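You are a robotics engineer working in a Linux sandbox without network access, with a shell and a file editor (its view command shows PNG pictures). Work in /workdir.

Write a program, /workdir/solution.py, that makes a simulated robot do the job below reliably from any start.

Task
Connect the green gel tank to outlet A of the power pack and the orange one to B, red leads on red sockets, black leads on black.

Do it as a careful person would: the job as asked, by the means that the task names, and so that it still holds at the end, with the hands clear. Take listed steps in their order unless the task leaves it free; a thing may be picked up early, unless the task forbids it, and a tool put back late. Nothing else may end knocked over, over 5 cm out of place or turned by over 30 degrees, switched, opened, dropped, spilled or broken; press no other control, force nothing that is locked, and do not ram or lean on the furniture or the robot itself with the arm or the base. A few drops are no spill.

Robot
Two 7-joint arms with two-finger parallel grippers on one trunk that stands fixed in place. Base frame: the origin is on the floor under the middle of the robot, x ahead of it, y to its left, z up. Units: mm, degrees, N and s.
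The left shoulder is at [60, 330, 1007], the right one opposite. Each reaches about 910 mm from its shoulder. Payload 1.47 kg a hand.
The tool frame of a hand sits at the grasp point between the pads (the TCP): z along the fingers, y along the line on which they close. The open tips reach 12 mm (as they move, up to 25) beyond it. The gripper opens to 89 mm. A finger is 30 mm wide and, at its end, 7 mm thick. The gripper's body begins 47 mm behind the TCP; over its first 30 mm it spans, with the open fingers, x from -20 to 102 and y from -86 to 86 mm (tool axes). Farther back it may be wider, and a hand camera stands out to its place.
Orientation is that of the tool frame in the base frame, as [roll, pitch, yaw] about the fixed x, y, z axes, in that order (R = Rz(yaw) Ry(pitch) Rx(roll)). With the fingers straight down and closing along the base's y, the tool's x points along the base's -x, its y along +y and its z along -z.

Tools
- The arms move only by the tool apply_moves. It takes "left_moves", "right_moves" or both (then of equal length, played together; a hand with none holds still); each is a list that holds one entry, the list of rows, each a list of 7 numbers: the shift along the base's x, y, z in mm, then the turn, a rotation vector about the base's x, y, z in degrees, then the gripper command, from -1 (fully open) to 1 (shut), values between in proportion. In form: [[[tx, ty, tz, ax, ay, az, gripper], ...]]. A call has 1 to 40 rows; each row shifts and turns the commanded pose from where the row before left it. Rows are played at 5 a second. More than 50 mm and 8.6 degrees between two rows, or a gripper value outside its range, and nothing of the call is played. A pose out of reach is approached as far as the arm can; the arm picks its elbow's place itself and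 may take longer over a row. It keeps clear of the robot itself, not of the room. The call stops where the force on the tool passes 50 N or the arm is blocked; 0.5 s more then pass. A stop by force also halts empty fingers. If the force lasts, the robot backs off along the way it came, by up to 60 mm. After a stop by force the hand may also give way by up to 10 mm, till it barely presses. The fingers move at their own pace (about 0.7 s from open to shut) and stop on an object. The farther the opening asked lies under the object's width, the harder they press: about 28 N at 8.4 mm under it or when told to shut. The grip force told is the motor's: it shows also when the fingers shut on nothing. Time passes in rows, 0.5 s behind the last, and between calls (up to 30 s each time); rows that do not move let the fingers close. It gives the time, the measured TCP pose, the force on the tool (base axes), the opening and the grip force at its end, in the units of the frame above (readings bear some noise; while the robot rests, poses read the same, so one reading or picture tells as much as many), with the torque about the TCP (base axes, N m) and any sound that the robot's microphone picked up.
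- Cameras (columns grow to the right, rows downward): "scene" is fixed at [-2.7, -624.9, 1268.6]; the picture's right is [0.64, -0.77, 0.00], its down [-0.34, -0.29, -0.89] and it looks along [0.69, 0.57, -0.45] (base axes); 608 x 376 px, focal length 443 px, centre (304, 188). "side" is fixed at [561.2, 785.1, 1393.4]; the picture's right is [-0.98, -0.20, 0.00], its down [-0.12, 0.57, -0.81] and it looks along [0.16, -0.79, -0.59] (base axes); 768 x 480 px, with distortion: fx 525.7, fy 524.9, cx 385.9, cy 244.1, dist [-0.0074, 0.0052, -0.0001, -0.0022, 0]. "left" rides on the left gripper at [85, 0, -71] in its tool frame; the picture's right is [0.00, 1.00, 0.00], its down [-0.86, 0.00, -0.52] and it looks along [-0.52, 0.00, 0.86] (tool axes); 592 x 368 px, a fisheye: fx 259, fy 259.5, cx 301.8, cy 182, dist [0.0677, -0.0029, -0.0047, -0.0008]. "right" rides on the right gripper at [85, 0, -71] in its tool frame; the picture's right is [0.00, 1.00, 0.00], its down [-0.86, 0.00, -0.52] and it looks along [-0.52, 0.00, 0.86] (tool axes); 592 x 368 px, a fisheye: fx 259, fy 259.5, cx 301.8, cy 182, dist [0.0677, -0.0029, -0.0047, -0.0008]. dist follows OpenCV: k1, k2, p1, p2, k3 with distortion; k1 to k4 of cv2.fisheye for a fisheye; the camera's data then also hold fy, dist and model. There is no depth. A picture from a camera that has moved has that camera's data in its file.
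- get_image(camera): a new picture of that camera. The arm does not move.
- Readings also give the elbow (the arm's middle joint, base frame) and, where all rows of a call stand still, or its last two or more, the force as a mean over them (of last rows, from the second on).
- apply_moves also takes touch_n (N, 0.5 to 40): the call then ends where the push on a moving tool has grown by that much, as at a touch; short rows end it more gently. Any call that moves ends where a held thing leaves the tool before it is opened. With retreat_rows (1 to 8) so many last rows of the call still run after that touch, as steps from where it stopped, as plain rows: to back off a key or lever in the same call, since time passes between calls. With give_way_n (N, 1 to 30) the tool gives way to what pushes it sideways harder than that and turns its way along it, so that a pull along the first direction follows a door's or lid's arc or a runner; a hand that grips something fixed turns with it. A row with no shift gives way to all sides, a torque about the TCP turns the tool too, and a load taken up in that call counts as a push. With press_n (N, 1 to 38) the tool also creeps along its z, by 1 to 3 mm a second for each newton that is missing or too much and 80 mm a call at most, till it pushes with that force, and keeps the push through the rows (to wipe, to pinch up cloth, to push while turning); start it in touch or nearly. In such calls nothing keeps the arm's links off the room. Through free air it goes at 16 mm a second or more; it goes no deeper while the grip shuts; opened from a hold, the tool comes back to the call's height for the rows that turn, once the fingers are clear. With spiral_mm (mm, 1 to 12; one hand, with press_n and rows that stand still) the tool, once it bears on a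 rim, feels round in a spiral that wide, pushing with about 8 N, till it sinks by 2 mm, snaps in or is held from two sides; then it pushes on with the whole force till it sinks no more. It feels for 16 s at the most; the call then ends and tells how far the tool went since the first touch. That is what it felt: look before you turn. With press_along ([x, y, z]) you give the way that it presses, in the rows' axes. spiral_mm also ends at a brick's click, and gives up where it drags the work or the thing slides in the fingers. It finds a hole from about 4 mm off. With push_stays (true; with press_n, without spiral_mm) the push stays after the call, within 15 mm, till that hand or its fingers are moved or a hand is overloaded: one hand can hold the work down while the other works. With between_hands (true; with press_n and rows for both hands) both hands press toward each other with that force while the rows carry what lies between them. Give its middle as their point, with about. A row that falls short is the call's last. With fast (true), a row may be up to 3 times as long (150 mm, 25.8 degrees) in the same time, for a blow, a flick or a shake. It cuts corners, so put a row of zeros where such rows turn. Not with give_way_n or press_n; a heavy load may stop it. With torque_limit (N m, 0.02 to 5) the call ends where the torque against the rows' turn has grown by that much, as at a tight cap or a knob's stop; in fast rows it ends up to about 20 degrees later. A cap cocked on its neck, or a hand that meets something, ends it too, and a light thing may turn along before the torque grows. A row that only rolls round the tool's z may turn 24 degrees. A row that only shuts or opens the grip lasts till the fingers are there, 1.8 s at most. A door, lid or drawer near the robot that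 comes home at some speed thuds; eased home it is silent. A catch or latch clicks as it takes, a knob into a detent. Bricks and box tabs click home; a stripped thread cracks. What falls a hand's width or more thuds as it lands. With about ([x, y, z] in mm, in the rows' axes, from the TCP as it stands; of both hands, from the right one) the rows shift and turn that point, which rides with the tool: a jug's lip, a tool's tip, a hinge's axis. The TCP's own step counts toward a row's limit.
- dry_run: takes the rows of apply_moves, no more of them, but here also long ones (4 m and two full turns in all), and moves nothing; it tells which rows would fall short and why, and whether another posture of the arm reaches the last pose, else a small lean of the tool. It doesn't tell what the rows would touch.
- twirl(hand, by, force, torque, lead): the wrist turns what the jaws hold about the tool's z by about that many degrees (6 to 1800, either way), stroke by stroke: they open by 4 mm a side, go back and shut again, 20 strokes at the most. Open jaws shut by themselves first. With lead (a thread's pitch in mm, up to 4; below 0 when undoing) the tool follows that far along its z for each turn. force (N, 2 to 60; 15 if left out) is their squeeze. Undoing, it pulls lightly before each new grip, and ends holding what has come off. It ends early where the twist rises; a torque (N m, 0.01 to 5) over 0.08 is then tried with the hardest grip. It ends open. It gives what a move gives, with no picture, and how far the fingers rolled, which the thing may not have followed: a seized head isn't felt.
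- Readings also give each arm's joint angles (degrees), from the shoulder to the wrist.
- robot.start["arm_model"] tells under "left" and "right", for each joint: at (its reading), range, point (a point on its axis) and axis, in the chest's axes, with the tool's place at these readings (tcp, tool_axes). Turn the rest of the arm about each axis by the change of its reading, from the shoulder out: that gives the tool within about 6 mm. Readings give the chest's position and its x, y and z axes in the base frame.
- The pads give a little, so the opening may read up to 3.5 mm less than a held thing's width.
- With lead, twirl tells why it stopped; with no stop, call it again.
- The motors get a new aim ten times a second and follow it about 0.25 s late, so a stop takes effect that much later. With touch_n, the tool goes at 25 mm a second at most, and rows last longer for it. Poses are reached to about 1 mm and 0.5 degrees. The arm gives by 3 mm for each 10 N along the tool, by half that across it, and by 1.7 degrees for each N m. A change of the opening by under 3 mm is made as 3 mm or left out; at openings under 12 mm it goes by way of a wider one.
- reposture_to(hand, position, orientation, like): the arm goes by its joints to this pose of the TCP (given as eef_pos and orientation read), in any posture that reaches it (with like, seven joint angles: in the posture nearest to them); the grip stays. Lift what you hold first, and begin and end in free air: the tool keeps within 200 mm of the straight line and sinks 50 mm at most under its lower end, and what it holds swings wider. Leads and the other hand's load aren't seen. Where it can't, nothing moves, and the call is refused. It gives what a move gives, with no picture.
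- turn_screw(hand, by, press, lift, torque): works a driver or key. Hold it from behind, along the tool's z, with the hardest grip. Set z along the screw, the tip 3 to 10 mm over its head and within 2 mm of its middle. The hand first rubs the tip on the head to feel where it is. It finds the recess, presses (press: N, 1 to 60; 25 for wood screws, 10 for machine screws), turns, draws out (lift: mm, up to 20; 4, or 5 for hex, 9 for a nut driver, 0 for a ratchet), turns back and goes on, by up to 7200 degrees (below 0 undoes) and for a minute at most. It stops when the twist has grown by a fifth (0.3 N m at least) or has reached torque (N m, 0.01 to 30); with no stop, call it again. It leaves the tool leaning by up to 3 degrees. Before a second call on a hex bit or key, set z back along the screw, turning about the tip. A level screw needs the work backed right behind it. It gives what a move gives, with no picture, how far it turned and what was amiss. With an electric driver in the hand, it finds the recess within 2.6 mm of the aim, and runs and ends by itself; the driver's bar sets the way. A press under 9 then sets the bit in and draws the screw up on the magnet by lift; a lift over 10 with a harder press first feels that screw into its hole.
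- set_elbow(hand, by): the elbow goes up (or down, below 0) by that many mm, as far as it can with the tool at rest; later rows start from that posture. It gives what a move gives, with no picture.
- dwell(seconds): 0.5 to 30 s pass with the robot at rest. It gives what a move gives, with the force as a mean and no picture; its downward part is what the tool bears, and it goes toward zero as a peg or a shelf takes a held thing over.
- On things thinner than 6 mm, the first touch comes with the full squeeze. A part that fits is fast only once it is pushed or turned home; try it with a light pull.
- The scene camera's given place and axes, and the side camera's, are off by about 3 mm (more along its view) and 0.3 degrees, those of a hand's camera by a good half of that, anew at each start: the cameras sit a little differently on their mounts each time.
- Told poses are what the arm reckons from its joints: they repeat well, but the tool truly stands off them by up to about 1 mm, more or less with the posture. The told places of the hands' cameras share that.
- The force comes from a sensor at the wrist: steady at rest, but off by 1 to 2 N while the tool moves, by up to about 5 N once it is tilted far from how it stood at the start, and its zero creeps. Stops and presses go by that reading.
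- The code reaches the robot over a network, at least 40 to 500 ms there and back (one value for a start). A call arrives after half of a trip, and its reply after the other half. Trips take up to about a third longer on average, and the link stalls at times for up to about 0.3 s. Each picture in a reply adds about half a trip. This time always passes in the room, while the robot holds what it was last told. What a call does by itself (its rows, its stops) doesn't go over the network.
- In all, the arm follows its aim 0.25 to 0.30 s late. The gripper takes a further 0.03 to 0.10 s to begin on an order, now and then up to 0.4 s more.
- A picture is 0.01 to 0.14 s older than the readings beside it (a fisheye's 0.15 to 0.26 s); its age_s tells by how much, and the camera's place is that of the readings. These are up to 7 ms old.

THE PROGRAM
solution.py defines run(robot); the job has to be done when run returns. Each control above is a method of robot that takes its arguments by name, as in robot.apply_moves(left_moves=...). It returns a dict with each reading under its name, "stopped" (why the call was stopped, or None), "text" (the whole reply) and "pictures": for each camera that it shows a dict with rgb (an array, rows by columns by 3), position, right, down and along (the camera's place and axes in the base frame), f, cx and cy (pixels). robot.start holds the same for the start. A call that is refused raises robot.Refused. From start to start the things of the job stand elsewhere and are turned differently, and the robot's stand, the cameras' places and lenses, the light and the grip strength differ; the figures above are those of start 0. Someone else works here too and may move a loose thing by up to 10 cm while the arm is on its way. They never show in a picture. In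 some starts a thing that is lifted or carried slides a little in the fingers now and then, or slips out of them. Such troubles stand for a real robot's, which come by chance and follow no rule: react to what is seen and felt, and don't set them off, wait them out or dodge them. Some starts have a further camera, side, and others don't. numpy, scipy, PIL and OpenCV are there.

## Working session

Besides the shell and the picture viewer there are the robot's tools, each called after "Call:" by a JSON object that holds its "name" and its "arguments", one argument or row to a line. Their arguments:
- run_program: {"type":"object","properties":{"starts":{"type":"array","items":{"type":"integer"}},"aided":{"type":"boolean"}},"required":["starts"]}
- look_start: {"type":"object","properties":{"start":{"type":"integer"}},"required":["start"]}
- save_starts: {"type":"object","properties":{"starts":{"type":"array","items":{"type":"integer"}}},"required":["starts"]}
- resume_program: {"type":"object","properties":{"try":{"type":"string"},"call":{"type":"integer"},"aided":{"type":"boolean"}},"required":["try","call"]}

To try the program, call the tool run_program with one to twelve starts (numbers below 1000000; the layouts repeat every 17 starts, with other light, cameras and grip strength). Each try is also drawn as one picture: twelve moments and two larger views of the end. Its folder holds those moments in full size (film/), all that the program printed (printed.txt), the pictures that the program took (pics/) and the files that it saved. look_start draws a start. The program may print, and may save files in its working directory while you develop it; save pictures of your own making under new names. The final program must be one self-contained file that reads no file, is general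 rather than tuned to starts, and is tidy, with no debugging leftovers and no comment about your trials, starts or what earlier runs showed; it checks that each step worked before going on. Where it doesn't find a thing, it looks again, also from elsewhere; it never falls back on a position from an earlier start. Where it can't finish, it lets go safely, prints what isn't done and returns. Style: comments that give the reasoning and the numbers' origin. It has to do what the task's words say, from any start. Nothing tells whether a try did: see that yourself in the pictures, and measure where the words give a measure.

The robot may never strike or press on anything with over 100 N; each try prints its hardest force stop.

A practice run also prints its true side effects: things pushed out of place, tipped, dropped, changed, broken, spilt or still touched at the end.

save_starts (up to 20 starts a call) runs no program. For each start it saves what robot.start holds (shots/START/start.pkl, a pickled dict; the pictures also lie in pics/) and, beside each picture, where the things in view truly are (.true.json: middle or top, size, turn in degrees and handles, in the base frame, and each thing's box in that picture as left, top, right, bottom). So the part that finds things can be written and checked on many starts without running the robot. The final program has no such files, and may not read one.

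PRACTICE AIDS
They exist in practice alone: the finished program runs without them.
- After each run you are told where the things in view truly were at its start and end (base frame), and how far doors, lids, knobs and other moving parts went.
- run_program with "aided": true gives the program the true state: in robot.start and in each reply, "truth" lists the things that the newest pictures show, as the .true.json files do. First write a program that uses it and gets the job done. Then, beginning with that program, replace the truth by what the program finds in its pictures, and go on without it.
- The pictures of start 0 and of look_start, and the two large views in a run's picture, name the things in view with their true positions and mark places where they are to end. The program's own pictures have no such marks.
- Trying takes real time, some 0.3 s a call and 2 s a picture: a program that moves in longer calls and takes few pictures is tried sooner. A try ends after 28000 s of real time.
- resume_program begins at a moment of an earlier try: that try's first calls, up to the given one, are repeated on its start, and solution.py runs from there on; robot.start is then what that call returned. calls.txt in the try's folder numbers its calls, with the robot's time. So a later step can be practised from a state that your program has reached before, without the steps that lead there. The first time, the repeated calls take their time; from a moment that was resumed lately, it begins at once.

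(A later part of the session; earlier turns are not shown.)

```bash
cd /workdir && cat src/10_head.py src/30_hand.py
```

```text
"""Wire two gel tanks to a power pack with four banana leads.

Each hand works the tank on its own side of the pack.  It takes a plug from the table across the
barrel, with its camera on the cable's side, so that pin and socket show between the fingers in one
picture and the camera's errors cancel.  A lead goes to the tank first and then to the pack, which
the other hand holds down.  Units: mm, degrees, N; base frame unless said otherwise.
"""
from collections import namedtuple

import cv2
import numpy as np
from scipy.ndimage import grey_closing, map_coordinates
from scipy.optimize import minimize
from scipy.spatial.transform import Rotation

X, Y, UP = np.eye(3)

# The equipment's sizes, measured in the hand cameras' pictures.  Heights count from the table.
TANK_HALF = (108, 55)
LID_TOP = 62
POST_TOP = 81
POST_ALONG = {'red': 76, 'black': -76}          # from the lid's middle, toward its red end
PACK_HALF = (75, 95)
PACK_TOP = 94
SOCKET_HEIGHT = 42
# Sockets to the left of the middle of the pack's face: outlet A (green tank), outlet B (orange).
SOCKET_LEFT = {('green', 'black'): 68, ('green', 'red'): 26,
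               ('orange', 'black'): -26, ('orange', 'red'): -68}
PIN = 16                # a plug is a 16 mm pin, a 32 mm barrel and a 10 mm sleeve
PLUG_RADIUS = 6
TIP_TO_MIDDLE = 29

# The gripper.  With the jaws nearly shut the fingertips stand 25 mm beyond the TCP.
FINGERTIP = 25
JAWS = 22               # 5 mm of play on each side of a barrel, and narrow enough between leads
SNUG = 15               # the narrowest opening that does not yet touch a barrel
GRIP_BACK = 6.5         # this far behind a plug's middle the 30 mm pads end 4.5 mm short of the pin
# Outline of one finger and its links: (tool z, reach in y beyond the pad, half width in x).
FINGER = ((25, 7, 15), (8, 12, 15), (-22, 19, 15), (-37, 37, 15), (-50, 46, 31), (-77, 46, 31))

Pose = namedtuple('Pose', 'at heading')
# A plug's heading runs from pin to cable, and its tilt raises the cable's end.
Plug = namedtuple('Plug', 'at heading colour score crowd tilt', defaults=[0])


class Trouble(Exception):
    """A step did not work out; the caller looks again and tries anew."""


def toward(heading):
    return np.array([np.cos(np.radians(heading)), np.sin(np.radians(heading)), 0.0])


def heading_of(vector):
    return float(np.degrees(np.arctan2(vector[1], vector[0])))


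def wrap(angle, near=0):
    """The angle, give or take whole turns, that lies within half a turn of `near`."""
    return (angle - near + 180) % 360 - 180 + near


def norm(vector):
    return float(np.linalg.norm(vector))


def unit(vector):
    return vector / norm(vector)



# ---------------------------------------------------------------------------------------- moving

def tool_axes(angles):
    """The tool's axes for (heading, pitch, roll).

    At zero the fingers point down and tool x, the camera's side, lies along the heading.  Pitch
    raises tool x; roll turns about it and swings the fingers to the left."""
    heading, pitch, roll = angles
    return Rotation.from_euler('ZYX', [heading, -pitch, roll], degrees=True).as_matrix() * [1, -1, -1]


def turn_between(a, b):
    return Rotation.from_matrix(b @ a.T).as_rotvec(degrees=True)


class Link:
    """The robot and its latest reply, which holds the readings of both arms."""

    def __init__(self, robot):
        self.robot, self.reply = robot, robot.start

    def call(self, tool, **arguments):
        try:
            self.reply = getattr(self.robot, tool)(**arguments)
        except self.robot.Refused as refusal:
            raise Trouble(f'{tool} was refused ({refusal})') from None
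        return self.reply


class Hand:
    """One arm.  Its heading counts whole turns, as the wrist cannot go round and round."""

    # N m per radian, fitted to how the tool gives under known loads.
    JOINT_STIFFNESS = np.array([1400, 1200, 750, 750, 1000, 550, 1e9])

    def __init__(self, link, name):
        self.link, self.name, self.side = link, name, 1 if name == 'left' else -1
        self.model = link.reply['arm_model'][name]
        self.chest = np.array(link.reply['chest position'], float)
        self.shoulder = self.chest + self.model['point'][0]
        picture = link.reply['pictures'][name]
        self.mount = (self.axes.T @ (picture['position'] - self.tcp),
                      self.axes.T @ np.column_stack([picture[k] for k in ('right', 'down', 'along')]))
        self.camera_shift = np.zeros(3)
        self.opening = JAWS
        wound = self.bearing(self.tcp) + self.side * self.read('joint angles')[6]
        self.angles = np.array([wrap(heading_of(self.axes[:, 0]), wound), 0, 0])
        self.tip = None                 # of the held plug's pin, in the tool frame
        self.lean = 0                   # about tool y, while a pin that sits askew is pushed in
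        self.snapped = False

    def read(self, what):
        return np.array(self.link.reply[f'{self.name}_{what}'], float)

    @property
    def tcp(self):
        return self.read('eef_pos')

    @property
    def axes(self):
        return Rotation.from_euler('xyz', self.read('orientation'), degrees=True).as_matrix()

    @property
    def wrench(self):
        return np.r_[self.read('wrist_force'), self.read('torque')]

    def bearing(self, point):
        """Heading from the shoulder to a point; the last joint turns 175 deg either way of it."""
        return heading_of(point - self.shoulder)

    def reaches(self, at, angles):
        """By the arm's model the wrist is 247 mm behind the TCP and 76 aside; it gets 649 far."""
        fingers = tool_axes(angles)[:, 2]
        offset = at - 247 * fingers - self.shoulder
        return np.hypot(offset @ fingers, norm(np.cross(offset, fingers)) - 76) < 638

    def within_reach(self, at, angles):
        """The place, drawn in toward the shoulder at its height as far as the arm needs."""
        at = np.array(at, float)
        while not self.reaches(at, angles) and norm((at - self.shoulder)[:2]) > 400:
            at -= 5 * toward(self.bearing(at))
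        return at

    def look(self):
        picture = self.link.robot.get_image(camera=self.name)['pictures'][self.name]
        return View(picture, self.mount, self.camera_shift, float(self.read('gripper_width')))

    def play(self, steps, **options):
        """Plays (shift, turn) steps and tells whether something stopped them."""
        rows = [[*map(float, step), 1 - 2 * self.opening / 89] for step in steps]
        for first in range(0, len(rows), 40):
            reply = self.link.call('apply_moves', **{f'{self.name}_moves': [rows[first:first + 40]]},
                                   **options)
            self.snapped |= 'snap' in str(reply.get('heard'))
            if reply['stopped']:
                return True
        return False

    def grip(self, opening):
        self.opening = opening
        self.play([np.zeros(6)])

    def press(self, push, **options):
        """Stands for two seconds, in which the robot builds up this push."""
        self.play([np.zeros(6)] * 10, press_n=norm(push), press_along=list(push / norm(push)),
                  **options)

    def travel(self, way, step, **options):
        """Follows (position, angles) waypoints, None for unchanged; tells whether it was stopped."""
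        poses = [(self.tcp, self.angles)]
        for goal, goal_angles in way:
            at, angles = poses[-1]
            goal = at if goal is None else np.array(goal, float)
            goal_angles = angles if goal_angles is None else np.array(goal_angles, float)
            count = int(max(norm(goal - at) / step, np.abs(goal_angles - angles).sum() / 8)) + 1
            for pose in zip(np.linspace(at, goal, count + 1)[1:-1],
                            np.linspace(angles, goal_angles, count + 1)[1:-1]):
                # A turn on the way may carry the wrist out of reach.
                poses.append((self.within_reach(*pose) if norm(goal_angles - angles) else pose[0], pose[1]))
            poses.append((goal, goal_angles))
        steps, at, axes = [], self.tcp, self.axes
        for goal, angles in poses[1:]:
            change = np.r_[goal - at, turn_between(axes, tool_axes(angles))]
            parts = int(max(norm(change[:3]) / 49, norm(change[3:]) / 8.5)) + 1
            steps += [change / parts] * parts
            at, axes = goal, tool_axes(angles)
        # A row at rest lets the arm catch up, since a picture is older than its reply.
        stopped = self.play(steps + [np.zeros(6)] * (not options), **options)
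        astray = norm(turn_between(self.axes, axes)) > 6 or norm(self.tcp - at) > 15
        self.angles = angles if not stopped and not astray else \
            min(poses, key=lambda pose: norm(turn_between(self.axes, tool_axes(pose[1]))))[1]
        if astray and not stopped:
            raise Trouble('a pose is out of reach')
        return stopped

    def go(self, *way, step=40):
        """A move through free air."""
        if self.travel(way, step):
            raise Trouble(f'the {self.name} arm was stopped: {self.link.reply["stopped"]}')

    def haul(self, *way):
        """A move on which a lead may catch; tells whether it got through.

        3.5 N at a corner would swing a tank round, and the reading drifts by half of that.  So a
        real pull is told by its easing when the hand gives way."""
        holding = self.holds_plug()
        for goal in way:
            for _ in range(8):
                before = self.wrench[:3]
                if not self.travel([goal], 10, touch_n=2):
                    break
                if holding and not self.holds_plug():
                    raise Trouble('the plug has slipped out')
                pull = self.wrench[:3]
                self.go((self.tcp + 12 * unit(pull - before), None))
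                if norm(self.wrench[:3] - pull) > 0.9:
                    return False
            else:
                return False
        return True

    def feel(self, at, newtons=3, step=5):
        """A slow move that ends at a touch; tells whether there was one."""
        return self.travel([(at, None)], step, touch_n=newtons)

    def unwind(self, at, angles):
        """Goes by the joints into the plain posture: elbow on top and forearm not rolled.

        Left to itself the elbow drifts, and from there the wrist may fold the wrong way."""
        bearing = self.bearing(at)
        like = [-self.side * bearing, 5, 0, 110, 0, 55, self.side * (angles[0] - bearing)]
        orientation = Rotation.from_matrix(tool_axes(angles)).as_euler('xyz', degrees=True)
        self.link.call('reposture_to', hand=self.name, position=[*map(float, at)],
                       orientation=[*map(float, orientation)], like=[*map(float, like)])
        if norm(turn_between(self.axes, tool_axes(angles))) > 6:
            raise Trouble('the arm did not get back into its plain posture')
        self.angles = np.array(angles, float)

    def compliance(self):
        """How far the tool gives (mm, deg) under a wrench (N, N m) in the present posture."""
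        turn, shift, points, directions = np.eye(3), self.chest, [], []
        for point, axis, zero, angle in zip(*(np.array(self.model[k]) for k in ('point', 'axis', 'at')),
                                            self.read('joint angles')):
            points.append(turn @ point + shift)
            directions.append(turn @ axis)
            joint = Rotation.from_rotvec(axis * (angle - zero), degrees=True).as_matrix()
            turn, shift = turn @ joint, shift + turn @ (point - joint @ point)
        jacobian = np.hstack([np.cross(directions, self.tcp - points) / 1000, directions]).T
        give = jacobian / self.JOINT_STIFFNESS @ jacobian.T * np.repeat([1000, 57.3], 3)[:, None]
        # The tool's own give: 0.29 mm/N along the fingers, 0.19 across, 1.66 deg per N m.
        give[:3, :3] += 0.19 * np.eye(3) + 0.10 * np.outer(self.axes[:, 2], self.axes[:, 2])
        give[3:, 3:] += 1.66 * np.eye(3)
        return give

    def bear(self, push, point, rest, advance=np.zeros(3)):
        """Makes a point of the tool push with just this force, square and with no side load.

        The arm gives about 1 mm/N, and not along the load: a plain push would bind a pin in its
        socket.  So the command leads by the give to come.  `rest` is the wrench in free air."""
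        lever = self.axes @ point
        square = tool_axes(self.angles) @ Rotation.from_rotvec(self.lean * Y, degrees=True).as_matrix()
        wanted = -np.r_[push, np.cross(lever / 1000, push)]
        step = self.compliance() @ (self.wrench - rest - wanted)
        step += np.r_[advance + lever - square @ point, turn_between(self.axes, square)]
        count = max(3, int(norm(step[:3]) / 4))
        return self.play([step / count] * count)

    def unload(self, point, rest):
        for _ in range(2):
            self.bear(np.zeros(3), point, rest)

    def holds_plug(self):
        # The barrel is 12 mm thick; the pads give up to 3.5, and a cable beside it adds up to 3.
        return self.opening == 0 and 8.5 < self.read('gripper_width') < 15.5
```

```bash
cd /workdir && cat src/40_bench.py && sed -n 1,330p src/50_worker.py
```

```text
# ------------------------------------------------------------------------------ where things are

Socket = namedtuple('Socket', 'tank colour on_pack')


def describe(socket):
    place = f'outlet {"AB"[socket.tank == "orange"]}' if socket.on_pack else f'the {socket.tank} tank'
    return f'{socket.colour} socket of {place}'


def lying_height(tilt):
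    """How high a plug's middle is when it rests on its barrel's rims or on its 4 mm pin's tip."""
    sin, cos = np.sin(np.radians(tilt)), np.cos(np.radians(tilt))
    return max(ahead * sin + radius * cos
               for ahead, radius in ((TIP_TO_MIDDLE, 2), (13, PLUG_RADIUS), (-19, PLUG_RADIUS)))


def box_distance(points, pose, half, top):
    """How far points lie outside a box that stands on the table; below zero inside."""
    along, across = toward(pose.heading), toward(pose.heading + 90)
    out = np.column_stack([np.abs((points - pose.at) @ along) - half[0],
                           np.abs((points - pose.at) @ across) - half[1], points[:, 2] - top])
    return np.linalg.norm(np.maximum(out, 0), axis=1) + np.minimum(out.max(axis=1), 0)


def gripper_points():
    """Points on the outside of the gripper, its jaws ready for a plug, in the tool frame."""
    points = [np.linspace(finger[k], finger[k + 4], 6)
              for finger in finger_points(JAWS) for k in range(len(finger) - 4)]
    points.append([(104, y, -69) for y in (-25, 25)] + [(-54, y, -84) for y in (-30, 30)])
    return np.vstack(points)            # the last are the camera and the box on the other side


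class Bench:
    """What is known of the table, the pack, the tanks and the plugs that are in."""

    GRIPPER = gripper_points()

    def __init__(self):
        self.table = None
        self.pack = None
        self.tanks = {}
        self.seated = set()

    def level(self, point, height):
        return np.array([point[0], point[1], self.table + height])

    def mouth(self, socket):
        """The middle of a socket's mouth, and the way into it."""
        if socket.on_pack:
            inward, left = toward(self.pack.heading), toward(self.pack.heading + 90)
            at = self.pack.at - PACK_HALF[0] * inward + SOCKET_LEFT[socket[:2]] * left
            return self.level(at, SOCKET_HEIGHT), inward
        tank = self.tanks[socket.tank]
        return self.level(tank.at + POST_ALONG[socket.colour] * toward(tank.heading), POST_TOP), -UP

    def clearance(self, points):
        """The least distance from these points to the pack, the tanks and the seated plugs."""
        boxes = [(self.pack, PACK_HALF, PACK_TOP)]
        for name, tank in self.tanks.items():
            boxes.append((tank, TANK_HALF, LID_TOP))
            for colour in POST_ALONG:
                post = Socket(name, colour, False)
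                # A seated plug and the upright start of its cable stand 70 mm above the post.
                boxes.append((Pose(self.mouth(post)[0], tank.heading), (13, 13),
                              POST_TOP + 70 * (post in self.seated)))
        for socket in self.seated:
            if socket.on_pack:
                at, inward = self.mouth(socket)
                boxes.append((Pose(at - 21 * inward, self.pack.heading), (21, 6), SOCKET_HEIGHT + 6))
        return min(box_distance(points, pose, half, self.table + top).min()
                   for pose, half, top in boxes)

    def room(self, at, angles):
        return self.clearance(at + self.GRIPPER @ tool_axes(angles).T)

    def survey(self, views):
        """Finds both tanks, the pack between them and the table's height in a view of each side.

        Gives the tanks' colours, or None."""
        def best_tank(view, names, heights):
            return max(((*find_tank(view, name, [*view.tcp[:2] + [80, 0], z], (280, 330)), name)
                        for name in names for z in heights), key=lambda found: found[0])

        # A lid has its true size only in a chart at its true height.
        lids = [best_tank(view, ('green', 'orange'), view.tcp[2] - np.arange(150, 330, 25))
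                for view in views]
        names = [name for _, _, name in lids]
        if min(score for score, _, _ in lids) < 0.4 or names[0] == names[1]:
            return None
        # The two views of the pack's top then give the height to a few millimetres.
        top = (lids[0][1].at + lids[1][1].at) / 2 + (PACK_TOP - LID_TOP) * UP
        for _ in range(2):
            packs = [find_pack(view, top, (220, 200)) for view in views]
            top, miss = nearest_point(*((view.eye, pack.at) for view, (_, pack) in zip(views, packs)))
        if min(score for score, _ in packs) < 0.17 or miss > 12:
            return None
        self.table = top[2] - PACK_TOP
        self.pack = Pose(top, np.mean([pack.heading for _, pack in packs]))
        for view, name in zip(views, names):
            self.tanks[name] = best_tank(view, [name], [self.table + LID_TOP])[1]
        return names

    def track_tank(self, view, name):
        """Follows a tank, which may have been moved by up to 10 cm, if enough of it is seen."""
        known = self.tanks[name]
        score, tank = find_tank(view, name, self.level(known.at, LID_TOP), (230, 180))
        if score > 0.4:
            self.tanks[name] = Pose(tank.at, known.heading + wrap(2 * (tank.heading - known.heading)) / 2)

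    def track_pack(self, view):
        score, pack = find_pack(view, self.level(self.pack.at, PACK_TOP), (190, 200))
        if score > 0.17:
            self.pack = pack
        return score > 0.17

    def free_plugs(self, view, middle, half):
        """Plugs in a level plane, without those that would lie behind something solid."""
        return [plug for plug in find_plugs(view, middle, half)
                if self.clearance(np.linspace(plug.at, view.eye, 60)[1:]) > 0]


# --------------------------------------------------------------------------------------- the job

class Worker:
    """A hand and its share of the job: the tank and the two leads on its side of the pack."""

    TANK_ROLL = 55      # the fingers point this far inward at a post, clear of the arm's line
    WATCHING = (0, 20, 0)       # pitched like this, the camera looks nearly straight down
    HOVER = 25          # from nearer than this the pin hides the socket's ring
    HEEL = np.array([-14, 0, FINGERTIP])        # the fingertips' lower edge when they lean

    def __init__(self, hand, bench):
        self.hand, self.bench = hand, bench
        self.outward = hand.side * Y
        self.tank_name = None
        self.helper = None
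        self.failed_spots = []
        self.edge = None        # how far outward the bare table goes
        self.rest = None        # the wrench in free air, while this hand holds the pack
        self.idle = None        # the force reading of the empty hand at home
        self.tank_shifted = False

    @property
    def tank(self):
        return self.bench.tanks[self.tank_name]

    @property
    def lengthwise(self):
        """The heading of the tank's far end."""
        return wrap(2 * self.tank.heading) / 2

    def beside(self, ahead, aside, height):
        """A place counted from the tank's middle: along it, outward from it, up from the table."""
        return self.bench.level(self.tank.at + ahead * toward(self.lengthwise)
                                + aside * toward(self.lengthwise + 90 * self.hand.side), height)

    def lifted(self, height):
        """The place over the hand's present one that is at least this high."""
        hand = self.hand
        return hand.within_reach([*hand.tcp[:2], max(hand.tcp[2], self.bench.table + height)], hand.angles)

    # --------------------------------------------------------------------------------- looking

    def home_pose(self):
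        """Beside the pack and over the leads: from there the camera sees all of its side."""
        if self.bench.pack is None:
            return self.hand.chest + [540, 0, 30] + 320 * self.outward, self.WATCHING
        return self.bench.level(self.bench.pack.at - 175 * X + 320 * self.outward, 290), self.WATCHING

    def go_home(self):
        hand, (at, angles) = self.hand, self.home_pose()
        if norm(hand.tcp - at) > 5 or norm(hand.angles - angles) > 1:
            above = hand.within_reach([*hand.tcp[:2], max(hand.tcp[2], at[2] - 50)], hand.angles)
            # Pitching down before rolling back keeps the tool off the forearm's line, where the
            # wrist would flip.
            lowered = (hand.angles[0], min(hand.angles[1], 40), hand.angles[2])
            try:
                hand.go((above, None), ((2 * above + at) / 3, lowered), (at, angles))
            except Trouble:
                hand.unwind(at, angles)
        joints = hand.read('joint angles')
        if max(abs(joints[2]), abs(joints[4])) > 30 or abs(joints[6]) > 60:
            hand.unwind(at, angles)

    def check_camera(self):
        """Pitched by 36 deg the camera sees the fingertips against the light table under them."""
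        hand = self.hand
        for ahead in (115, 175):
            hand.go((self.home_pose()[0] + ahead * X, (0, 36, 0)))
            score, shift = find_camera_shift(hand.look(), float(hand.read('gripper_width')))
            if score > 0.4 and norm(shift) < 7:
                hand.camera_shift = shift
                break
        self.go_home()

    def feel_height(self):
        """Takes the table's height from a touch on the pack's top, which is sure to be bare."""
        hand, bench = self.hand, self.bench
        self.watch_pack()
        at = bench.level(bench.pack.at - 40 * X + 55 * self.outward, PACK_TOP + FINGERTIP)
        hand.go((at + 90 * UP, (0, 0, 0)), (at + 25 * UP, None))
        if hand.feel(at - 12 * UP, step=2):
            bench.table += hand.tcp[2] - at[2]
        self.go_home()

    def watch_pack(self):
        self.go_home()
        at, angles = self.home_pose()
        for nearer in (0, 70, 130):
            if nearer:
                self.hand.go((at + nearer * (X / 2 - self.outward), angles))
            if self.bench.track_pack(self.hand.look()):
                break

    def overviews(self):
        """Yields views of this side: from home, then from other places."""
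        self.go_home()
        self.idle = self.hand.wrench[:3]
        home, angles = self.home_pose()
        for ahead, aside in ((0, 0), (140, 40), (-30, 100), (10, -170)):
            if ahead:
                self.hand.go((home + ahead * X + aside * self.outward, angles))
            view = self.hand.look()
            self.bench.track_tank(view, self.tank_name)
            self.bench.track_pack(view)
            yield view

    def plugs_in(self, view, height):
        """The free plugs on this side that lie on the table (height 0), a lid or the pack.

        Plugs score about 1; things beyond the table's edge that look like one reach 0.75."""
        bench = self.bench
        middle = bench.level(view.tcp + 120 * X, height + PLUG_RADIUS)
        return [plug for plug in bench.free_plugs(view, middle, (260, 330))
                if (plug.at - bench.pack.at) @ self.outward > -PACK_HALF[1]
                and (plug.at @ self.outward < self.edge + 15 or plug.score > 0.9)
                and (not height or bench.clearance(plug.at[None] - 8 * UP) < 0)]

    def size_up(self):
        """Notes where the table ends, and gives the leads' colours in the order to take them.

        The lead next to the tank goes first, so that the other is not drawn across it."""
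        view = next(self.overviews())
        start = self.beside(0, 100, 0)
        self.edge = start @ self.outward + find_edge(view, start, self.outward)
        plugs = [plug for plug in self.plugs_in(view, 0) if plug.score > 0.6]
        inner = min(plugs, key=lambda plug: plug.at @ self.outward, default=None)
        return ('black', 'red') if inner and inner.colour == 'black' else ('red', 'black')

    def bare_spot(self, view, colour):
        """A place beside the tank that is clear of all plugs and of the other colour's lead."""
        chart = Chart(view, self.beside(0, 190, 3), (130, 110), 1)
        red = cv2.dilate(np.uint8(excess(chart.red, chart.green) > 0.15), np.ones((5, 5))) > 0
        other = (chart.darkness(35) > 0.35) & (red != (colour == 'red'))
        clutter = cv2.GaussianBlur(np.float32(other), (0, 0), 10)
        plugs = self.plugs_in(view, 0)

        def cost(spot):
            return (chart.read(clutter, patch((-35, 45), (-15, 15), 1, 3), Pose(spot, 0))
                    + sum(np.all(np.abs(plug.at - spot)[:2] < (70, 35)) for plug in plugs)
                    + 5 * (spot @ self.outward > self.edge - 50)
                    + norm(spot - self.beside(-50, 165, 3)) / 3000)

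        # From 125 mm on, the open fingers clear the tank whichever way the plug comes to lie.
        return min((self.beside(ahead, aside, 3) for ahead in (-50, -10) for aside in range(125, 251, 5)),
                   key=cost)

    # ---------------------------------------------------------------------------- taking a plug

    def grasp_pose(self, plug):
        """TCP and angles for a plug, and the room that they leave.

        Beside a tank the hand leans away about the plug's axis; past 20 deg the lower finger
        would stand on the table with the plug out of the jaws."""
        heading = wrap(plug.heading, self.hand.bearing(plug.at))
        corners = [(GRIP_BACK + x, y * (SNUG / 2 + 7), FINGERTIP) for x in (-15, 15) for y in (-1, 1)]
        options = []
        for pitch in (plug.tilt, 0):
            for roll in sorted(range(-20, 21, 2), key=abs):
                angles = (heading, pitch, roll)
                axes = tool_axes(angles)
                depth = (lying_height(plug.tilt) + np.min(corners @ axes[2])) / axes[2, 2]
                at = plug.at - axes @ [-GRIP_BACK, 0, depth]
                room = self.bench.room(at, angles) if self.hand.reaches(at, angles) else -9
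                options.append((at, angles, min(room, 4)))
        return max(options, key=lambda option: option[2])

    def failures_at(self, point):
        return sum(norm((point - spot)[:2]) < 15 for spot in self.failed_spots)

    def spot_plug(self, colour):
        """The handiest free plug of this colour.

        The lead's other plug gets dragged a little, so the one that is left should be the one with
        more room: farther from the tank, and from the table's edge beyond."""
        def cost(plug):
            _, (_, _, roll), room = self.grasp_pose(plug)
            return (-min(abs((plug.at - self.tank.at) @ self.outward - 190), 120) + 500 * plug.crowd
                    + 30 * (4 - room) + 10 * max(abs(roll) - 14, 0)
                    + 1000 * max(0.9 - plug.score, 0) + 120 * self.failures_at(plug.at))

        for view in self.overviews():
            for height in (0, LID_TOP, PACK_TOP):
                plugs = [plug for plug in self.plugs_in(view, height) if plug.colour == colour
                         and (plug.score > 0.7 or not self.failures_at(plug.at))]
                if plugs:
                    return min(plugs, key=cost)
        raise Trouble(f'no free {colour} plug was found')

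    def view_plug(self, plug, aside, above):
        """A view from `aside` mm to the left of a plug's line."""
        hand = self.hand
        angles = (wrap(plug.heading, hand.bearing(plug.at)), 0, 0)
        at = plug.at + tool_axes(angles) @ [-25, -aside, -above]
        while self.bench.room(at, angles) < 20:
            at[2] += 10
        hand.go((hand.within_reach(at, angles), angles))
        return hand.look()

    def close_look(self, plug):
        """The plug as seen from above and from 40 deg aside, which tells its height and tilt.

        A plug lies tilted when its cable rises right behind it."""
        bench = self.bench
        for _ in range(2):
            top = self.view_plug(plug, 0, 115)
            seen = [other for other in bench.free_plugs(top, plug.at, (130, 130))
                    if other.colour == plug.colour]
            if not seen:
                raise Trouble('the plug is not where it was seen')
            guess, plug = plug, min(seen, key=lambda other: norm(other.at - plug.at) - 20 * other.score)
            if norm(plug.at - guess.at) < 25:
                break
        # The side away from the tank and toward the robot is tried first.
        left = toward(plug.heading + 90)
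        for aside in np.array([130, 95, -130, -95]) * (1 if left @ (self.outward - X) > 0 else -1):
            # Other furniture may stand beyond the table's edge.
            if (plug.at + aside * left) @ self.outward > max(self.edge + 40, plug.at @ self.outward):
                continue
            fitted = fit_plug((top, self.view_plug(plug, aside, 95)), plug)
            if fitted and fitted.at[2] > bench.table - 3:
                # A cable that sinks to the table makes a level plug read up to 5 deg low.
                fitted = fitted._replace(tilt=0) if -9 < fitted.tilt < 3.5 else fitted
                # Lying on the table, it is at a height that is known better than it is seen.
                lying = bench.level(fitted.at, lying_height(fitted.tilt))
                return fitted._replace(at=top.onto(fitted.at, lying, UP)) \
                    if fitted.at[2] < lying[2] + 5 else fitted
        raise Trouble('two views of the plug do not agree')

    def straddle(self, at, angles):
        """Brings the open fingers down on both sides of a plug.

        A fingertip may stand on a cable, which lies 4 mm high.  If it meets another plug, 8 mm or
        more, the fingers come down farther along and push that one away as they slide back."""
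        hand, down = self.hand, tool_axes(angles)[:, 2]
        hand.go((at - 75 * down, angles))
        for shift in np.outer((0, 35, -35), toward(angles[0])):
            start = at + shift
            if self.bench.room(start, angles) < 0 or not hand.reaches(start, angles):
                continue
            hand.go((start - 30 * down, None), step=20)
            if not hand.feel(start - 14 * down):
                hand.feel(start + 6 * down, step=2)
            if (start - hand.tcp) @ down < 5.5:
                if shift.any():
                    hand.go((hand.tcp - 2 * down, None))
                    hand.feel(hand.tcp - shift, newtons=5, step=3)
                    hand.feel(at + 6 * down, step=2)
                return
            hand.go((start - 30 * down, None), step=20)
        raise Trouble('the fingers did not come down beside the plug')

    def grasp(self, plug):
        """Takes the plug and lifts it; tells whether it sits deep and square enough."""
        hand = self.hand
        at, angles, room = self.grasp_pose(plug)
        if room < 0:
            raise Trouble('there is no room for the fingers at the plug')
        along, _, down = tool_axes(angles).T
        self.straddle(at, angles)
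        # With the jaws nearly shut, a finger that leans or stood on a cable may get lower.
        if (plug.at - hand.tcp) @ down > 21:
            hand.go((hand.tcp - 1.5 * down, None))
            hand.grip(SNUG)
            hand.feel(at + 6 * down, step=2)
        depth = (plug.at - hand.tcp) @ down + 0.5
        if depth > FINGERTIP + 1:
            raise Trouble('the fingertips stand too high for the plug')
        hand.grip(0)
        if not hand.holds_plug():
            raise Trouble('the fingers shut on no plug')
        hand.tip = np.array([-GRIP_BACK - TIP_TO_MIDDLE, 0, min(depth, FINGERTIP)])
        # Giving toward the cable keeps a lead that lies taut from pulling on its tank.
        hand.go((hand.tcp - 6 * down, None),
                (hand.within_reach(hand.tcp - 40 * down + 15 * along, angles), None), step=10)
        # Square, a plug shows 9 to 11 mm of its pin; 6 mm at 8 deg askew, which a lean still cures.
        return self.see_tip(hand.look(), 9) > 5.7 and depth < FINGERTIP - 0.5

    def see_tip(self, view, within):
        """Notes where the held pin's tip is; gives the length of pin seen, 0 for none."""
        if not self.hand.holds_plug():
            raise Trouble('the plug has slipped out')
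        score, tip, length = find_tip(view, self.hand.tip, within)
        # A pin gives 0.11 to 0.25, anything else under 0.06; against the green lid it is as faint.
        if score < (0.04 if norm(tip - self.hand.tip) < 2 else 0.085):
            return 0
        self.hand.tip = tip
        return length

    def pick_up(self, colour):
        plug = self.spot_plug(colour)
        try:
            plug = self.close_look(plug)
            if not self.grasp(plug):
                raise Trouble('the plug sits badly in the fingers')
        except Trouble:
            self.failed_spots.append(plug.at)
            raise

    def lay_out(self, colour):
        """Brings the held plug to a bare spot, pin first, so that its cable trails flat behind it.

        If the lead catches on the way, the hand stays where it is."""
        hand, level = self.hand, self.bench.level
        home, angles = self.home_pose()
        if hand.holds_plug() and hand.haul(
                (self.lifted(170), None),
                (self.beside(-60, 150, 190), (0, *self.level_out()[1:])),
                (level(home, 210), angles)):
            spot = self.bare_spot(hand.look(), colour)
            start = hand.within_reach(level(spot + 130 * X, 50), (0, 0, 0))
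            if hand.haul((start + 50 * UP, (0, 0, 0))):
                hand.feel(start, step=10)
                hand.feel(level(spot, 45), newtons=2.5, step=10)

    def let_go(self):
        """Sets a held plug down on whatever lies under the hand, and backs off with open jaws."""
        hand = self.hand
        if hand.holds_plug():
            hand.go((None, (hand.angles[0], 0, 0)))
            hand.feel(self.bench.level(hand.tcp, FINGERTIP - 5), newtons=6)
        if hand.opening == 0:
            hand.grip(max(JAWS, hand.read('gripper_width') + 10))
        hand.go((hand.within_reach(hand.tcp - 50 * hand.axes[:, 2], hand.angles), None), step=15)
        hand.opening = JAWS

    # -------------------------------------------------------------------------------- carrying

    def plugging_pose(self, socket, gap):
        """TCP and angles that put the pin's tip `gap` in front of a socket."""
```

```bash
cd /workdir && sed -n 330,680p src/50_worker.py
```

```text
        """TCP and angles that put the pin's tip `gap` in front of a socket."""
        mouth, inward = self.bench.mouth(socket)
        if socket.on_pack:
            angles = (self.bench.pack.heading - 180 * self.hand.side, 0, 0)
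        else:
            angles = (0, 90, -self.TANK_ROLL * self.hand.side)
        return mouth - gap * inward - tool_axes(angles) @ self.hand.tip, angles

    def draw_out(self):
        """Draws the lead out from under the tank's far corner; tells whether it came free.

        A tank that stands on a cable turns freely about its opposite foot, so the pull goes along
        that diagonal.  Up to 3.5 N free a pinched cable; one that lies round the foot would lift
        the tank at 5 N, and then the plug goes back to where it lay."""
        hand = self.hand
        way = [(hand.tcp, hand.angles)]
        for ahead, aside, height in ((0, 85, 60), (60, 82, 85), (110, 80, 110), (165, 92, 150), (165, 92, 215)):
            start, goal = way[-1][0], hand.within_reach(self.beside(ahead, aside, height), self.WATCHING)
            for point in np.linspace(start, goal, int(norm(goal - start) / 15) + 2)[1:] if len(way) > 1 else [goal]:
                hand.go((point, self.WATCHING), step=8)
                if norm(hand.wrench[:3] - self.idle) > 4.3:
                    hand.go(*way[::-1], step=12)
                    return False
            way.append((goal, self.WATCHING))
        return True

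    def shift_tank(self):
        """Lifts the tank's far end by its post and sets it down 28 mm nearer, off a lead."""
        hand, bench = self.hand, self.bench
        self.tank_shifted = True
        next(self.overviews())
        angles = (self.lengthwise, 35, 0)       # clear of a plug that is in the post
        at = self.beside(POST_ALONG['red'] - 10, 0, LID_TOP) - tool_axes(angles) @ self.HEEL
        hand.opening = 44
        hand.go((at + 110 * UP - 50 * X, angles), (at + 35 * UP - 25 * X, None), (at + 25 * UP, None), step=20)
        hand.feel(at - 6 * UP, step=2)
        if abs(hand.tcp[2] - at[2]) < 6:
            hand.go((hand.tcp + 2 * UP, None))
            hand.grip(0)
            if 21 < hand.read('gripper_width') < 31:       # a post is 26 mm wide
                low, shift = hand.tcp, -28 * toward(self.lengthwise)
                # The arm gives 5 mm under the load; the feet have to clear a 4 mm cable.
                for point in (low + 14 * UP, low + 14 * UP + shift, low + shift):
                    hand.feel(point, newtons=12, step=3)
            hand.grip(44)
        hand.go((hand.tcp - 70 * hand.axes[:, 2], None), step=15)
        hand.opening = JAWS

    def lift_off(self):
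        """Lifts the plug with some give toward its cable, and frees a lead that runs to the tank."""
        hand, bench = self.hand, self.bench
        abreast = (hand.tcp - self.tank.at) @ self.outward > 75
        # A lead of 470 mm lies in a U, so it runs on straight for half of that.
        leg = bench.level(hand.tcp, 0) + np.outer(range(0, 240, 10), toward(hand.angles[0]))
        if not (abreast and abs(hand.angles[0]) < 45 and bench.clearance(leg) < 20):
            # Elsewhere than abreast of the tank it goes high enough to clear the seated plugs.
            hand.haul((hand.within_reach(self.lifted(110 if abreast else 170) + 30 * X, hand.angles), None))
        elif not self.draw_out():
            self.let_go()
            if not self.tank_shifted:
                self.shift_tank()
            raise Trouble('the tank stood on the lead')

    def hoist(self, ahead, aside, top):
        """Lifts the lead from beyond a corner of the tank; tells whether it came up freely.

        A lead that lies round a corner catches under the lid's rim when pulled any other way."""
        pitched = (0, 45, 0)            # like this the hand reaches 140 mm farther
        return self.hand.haul(*((self.hand.within_reach(self.beside(ahead, aside, height), pitched), pitched)
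                                for height in (200, top)))

    def level_out(self):
        """Pitches down before any roll is undone, or the wrist would flip on the forearm's line."""
        heading, pitch, roll = self.hand.angles
        return heading, min(pitch, 20), roll

    def come_over(self, socket):
        """Takes a fresh look at the tank from beside it and goes over the post; False if caught."""
        hand, roll = self.hand, -self.TANK_ROLL * self.hand.side

        def near(angles):
            at = self.plugging_pose(socket, 70)[0] + 110 * self.outward
            return hand.within_reach(self.bench.level(at, 180), angles), angles

        if hand.angles[1] > 50 and not hand.haul(near(hand.angles), near(self.level_out())) \
                or not hand.haul(near(self.WATCHING)):
            return False
        self.bench.track_tank(hand.look(), socket.tank)
        return hand.haul(near((0, 20, roll)), near((0, 80, roll)), self.plugging_pose(socket, 70))

    def carry_to_tank(self, socket):
        self.lift_off()
        for corner in (None, (170, 85), (100, 170)):
            if (not corner or self.hoist(*corner, 260)) and self.come_over(socket):
                return
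            self.hand.go((None, self.level_out()))
        raise Trouble('the lead stays caught')

    def carry_to_pack(self, socket):
        """Lifts the lead until it hangs free, from each corner in turn, and brings it across."""
        hand, level = self.hand, self.bench.level
        front = self.beside(-90, 75, 340)
        self.lift_off()
        hand.go((self.beside(100, 130, 190), (0, 45, 0)), step=25)
        for corner in ((120, 130), (150, -70), (-150, 130)):
            if self.hoist(*corner, 370) and hand.haul((front, None)):
                break
            # Toward the post the cable goes slack.
            hand.go((level((3 * hand.tcp + self.tank.at) / 4, 210), None), step=15)
        else:
            raise Trouble('the lead stays caught')
        hand.go((None, (0, 0, 0)))
        at, angles = self.plugging_pose(socket, 55)
        if not hand.haul((front - 20 * UP, (angles[0] * 0.75, 0, 0)),
                         (hand.within_reach(level(at, 190), angles), angles)):
            raise Trouble('the lead caught on the way to the pack')

    def approach(self, socket):
        """Comes to hover before the socket; gives the view from there and the hole in it."""
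        hand, bench = self.hand, self.bench
        for attempt in range(3):
            if socket.on_pack:
                self.helper.watch_pack()
            elif attempt and not self.come_over(socket):
                break
            # At the pack the hand comes down farther out, so the slack falls before the face.
            at, angles = self.plugging_pose(socket, self.HOVER + 20 * socket.on_pack)
            hand.go(([*at[:2], hand.tcp[2]], angles), step=20)
            if not hand.feel(at, newtons=4, step=10):
                found = self.aim(socket, bench.mouth(socket)[0])
                if found:
                    return found
            hand.go((bench.level(hand.tcp, 170), None), step=15)
        raise Trouble('the socket was not found')

    def aim(self, socket, guess):
        """Hovers before a hole until it is seen straight ahead; gives that view and the hole.

        The gap between the fingers shows only 5 mm to each side, so the hand sweeps sideways."""
        hand, inward = self.hand, self.bench.mouth(socket)[1]
        square = tool_axes(hand.angles)
        for hole in guess + np.outer((0, 7, -7, 14, -14), square[:, 1]):
            for _ in range(3):
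                at = hole - self.HOVER * inward - square @ hand.tip
                if norm(at - hand.tcp) > 2:
                    hand.go((at, None), step=6)
                view = hand.look()
                if not self.see_tip(view, 8):
                    raise Trouble('the pin is not seen between the fingers')
                score, seen, colour = find_hole(view, hole, inward)
                if score < 0.1 or colour != socket.colour:
                    break
                if norm(seen - hole) < 5:
                    return view, seen
                hole = seen
        return None

    # ------------------------------------------------------------------------------ plugging in

    def hold_pack(self):
        """Presses the pack down and forward: alone it slides at 12 N, less than a plug takes.

        The hand leans back toward its own side, behind the middle, to leave room for the other."""
        hand, bench = self.hand, self.bench
        angles, back = (-55 * hand.side, 40, 0), toward(bench.pack.heading)
        at = bench.level(bench.pack.at + 20 * back, PACK_TOP) - tool_axes(angles) @ self.HEEL
        hand.opening = 0
        self.rest = None
        hand.go((at + 120 * UP, angles), (at + 30 * UP, None))
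        self.rest = hand.wrench
        if not hand.feel(at - 10 * UP, step=3):
            raise Trouble('the top of the pack was not felt')
        # An arm that has given by 35 mm counts as blocked, which limits the push far out.
        push = -32 * UP - 12 * back
        push *= min(1, 30 / norm(hand.compliance()[:3, :3] @ push))
        for share in (0.5, 1):
            hand.bear(share * push, self.HEEL, self.rest)
        hand.press(push, push_stays=True)

    def release_pack(self):
        hand = self.hand
        if self.rest is not None:
            hand.unload(self.HEEL, self.rest)
        hand.opening = JAWS
        self.go_home()

    def depth(self, hole, inward):
        return (self.hand.tcp + self.hand.axes @ self.hand.tip - hole) @ inward

    def enter(self, view, hole, inward):
        """Brings the pin 4 mm into its socket; gives the hole and the wrench in free air."""
        hand = self.hand
        square = tool_axes(hand.angles)

        def before(point, gap):
            return point - gap * inward - square @ hand.tip

        # A touch 6 mm beside the hole tells how far the face is, which one picture cannot.
        beside = hole + 6 * square[:, 1]
        hand.go((before(beside, 10), None), step=8)
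        if not hand.feel(before(beside, -12), newtons=2.5, step=1.5):
            raise Trouble('the pin met no face beside the socket')
        hole = view.onto(hole, hand.tcp + hand.axes @ hand.tip, inward)
        # The joints' play shows when they turn back, so the aim is trimmed on the way in.
        hand.go((before(beside, 4), None), (before(hole, 9), None), step=4)
        for gap in (5.5, 2.5):
            hand.go((before(hole, gap), None))
        rest = hand.wrench
        hand.feel(before(hole, -5), newtons=4, step=1.5)
        for push in (5, 7):
            if self.depth(hole, inward) < 3.5:
                hand.bear(push * inward, hand.tip, rest, inward)
        if self.depth(hole, inward) < 3.5:
            hand.press(8 * inward, spiral_mm=5)
            hand.bear(4 * inward, hand.tip, rest, inward)
        if self.depth(hole, inward) < 3.5:
            hand.unload(hand.tip, rest)
            raise Trouble('the pin missed the socket')
        return hole, rest

    def push_home(self, hole, inward, rest):
        """Pushes no harder than it takes, 4 N more at each stall, till the plug snaps in."""
        hand = self.hand
        hand.snapped = False
        push, advance, depth = 3, 2.5, self.depth(hole, inward)
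        leans = [4, -4, -8]     # by more than 4 deg forward the fingers would meet the pack
        while not hand.snapped and push < (42 if depth > 8.8 else 24) and depth < PIN + 3:
            if hand.bear(push * inward, hand.tip, rest, advance * inward):
                break
            before, depth = depth, self.depth(hole, inward)
            if depth > before + 0.7 and (rest - hand.wrench)[:3] @ inward < push + 2:
                advance = 2.5
            elif depth < 8.8 and push > 10 and leans:
                # The spring only begins at 10 mm; a stall before that means that the pin is askew.
                hand.lean, push, advance = leans.pop(0), 3, 0.5
            else:
                push, advance = push + 4, 0.5
        hand.unload(hand.tip, rest)
        hand.lean = 0
        return hand.snapped

    def plug_in(self, socket):
        hand, inward = self.hand, self.bench.mouth(socket)[1]
        view, hole = self.approach(socket)
        for attempt in range(2):
            try:
                hole, rest = self.enter(view, hole, inward)
                try:
                    if socket.on_pack:
                        self.helper.hold_pack()
                    if self.push_home(hole, inward, rest):
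                        self.bench.seated.add(socket)
                        hand.grip(JAWS)
                        return
                finally:
                    if socket.on_pack:
                        self.helper.release_pack()
                raise Trouble('the plug did not snap in')
            except Trouble:
                if socket in self.bench.seated:
                    raise
                hand.go((hand.tcp - (self.depth(hole, inward) + self.HOVER) * inward, None), step=4)
                found = attempt < 1 and self.aim(socket, hole)
                if not found:
                    raise
                view, hole = found

    def withdraw(self, socket):
        """Draws the open fingers straight back off the plug, then out from under its cable."""
        hand, level = self.hand, self.bench.level
        back = -hand.axes[:, 2]
        hand.go((hand.tcp + 45 * back - 4 * self.bench.mouth(socket)[1], None), step=12)
        clear = level(hand.tcp, 200) if socket.on_pack else level(hand.tcp + 80 * back, 170)
        if not hand.haul((hand.within_reach(clear, hand.angles), None)):
            raise Trouble('a lead hangs on the fingers')
        self.go_home()

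    def connect(self, socket):
        """Fills one socket, starting again from the table whenever a step fails."""
        self.failed_spots = []
        for _ in range(4):
            try:
                self.pick_up(socket.colour)
                (self.carry_to_pack if socket.on_pack else self.carry_to_tank)(socket)
                self.plug_in(socket)
                self.withdraw(socket)
            except Trouble as trouble:
                print(f'{describe(socket)}: {trouble}')
                self.recover(socket.colour)
            if socket in self.bench.seated:
                return

    def recover(self, colour):
        """Lays down what the hand holds and clears it; a step that fails holds up no later one."""
        for step in (lambda: self.lay_out(colour), self.let_go, self.go_home):
            try:
                step()
            except Trouble as trouble:
                print(f'While clearing the {self.hand.name} hand: {trouble}')

    def wire_tank(self):
        """Goes through both leads twice: a plug that was hemmed in may be free the second time."""
        for colour in 2 * self.size_up():
            post, outlet = (Socket(self.tank_name, colour, on_pack) for on_pack in (False, True))
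            if post not in self.bench.seated:
                self.connect(post)
            if post in self.bench.seated and outlet not in self.bench.seated:
                self.connect(outlet)


def get_ready(workers, bench):
    """Sets the hands beside the work, checks their cameras and finds the bench's things."""
    def survey(shifts):
        for shift in shifts:
            for worker in workers:
                at, angles = worker.home_pose()
                worker.hand.go((at + shift, angles))
            names = bench.survey([worker.hand.look() for worker in workers])
            if names:
                for worker, name in zip(workers, names):
                    worker.tank_name = name
                return True
        return False

    for worker in workers:
        x, _, z = worker.hand.tcp
        worker.hand.go(([x, worker.home_pose()[0][1], z + 20], None))
    if not survey(((0, 0, 0), (60, 0, 40), (-60, 80, 40), (0, -80, 40), (0, 80, 0))):
        raise Trouble('the tanks and the pack were not all found')
    for worker in workers:
        worker.check_camera()
    survey(((0, 0, 0), (-40, 0, 20)))
    min(workers, key=lambda worker: norm(worker.hand.shoulder - bench.pack.at)).feel_height()


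def run(robot):
    link, bench = Link(robot), Bench()
    workers = [Worker(Hand(link, name), bench) for name in ('left', 'right')]
    workers[0].helper, workers[1].helper = workers[::-1]
    try:
        get_ready(workers, bench)
        for worker in sorted(workers, key=lambda worker: worker.tank_name):
            worker.wire_tank()
    except Trouble as trouble:
        print(f'Stopped: {trouble}.')
    missing = [describe(socket) for place in SOCKET_LEFT for on_pack in (False, True)
               if (socket := Socket(*place, on_pack)) not in bench.seated]
    print('Not done: ' + '; '.join(missing) + '.' if missing else 'All eight plugs are in.')
```

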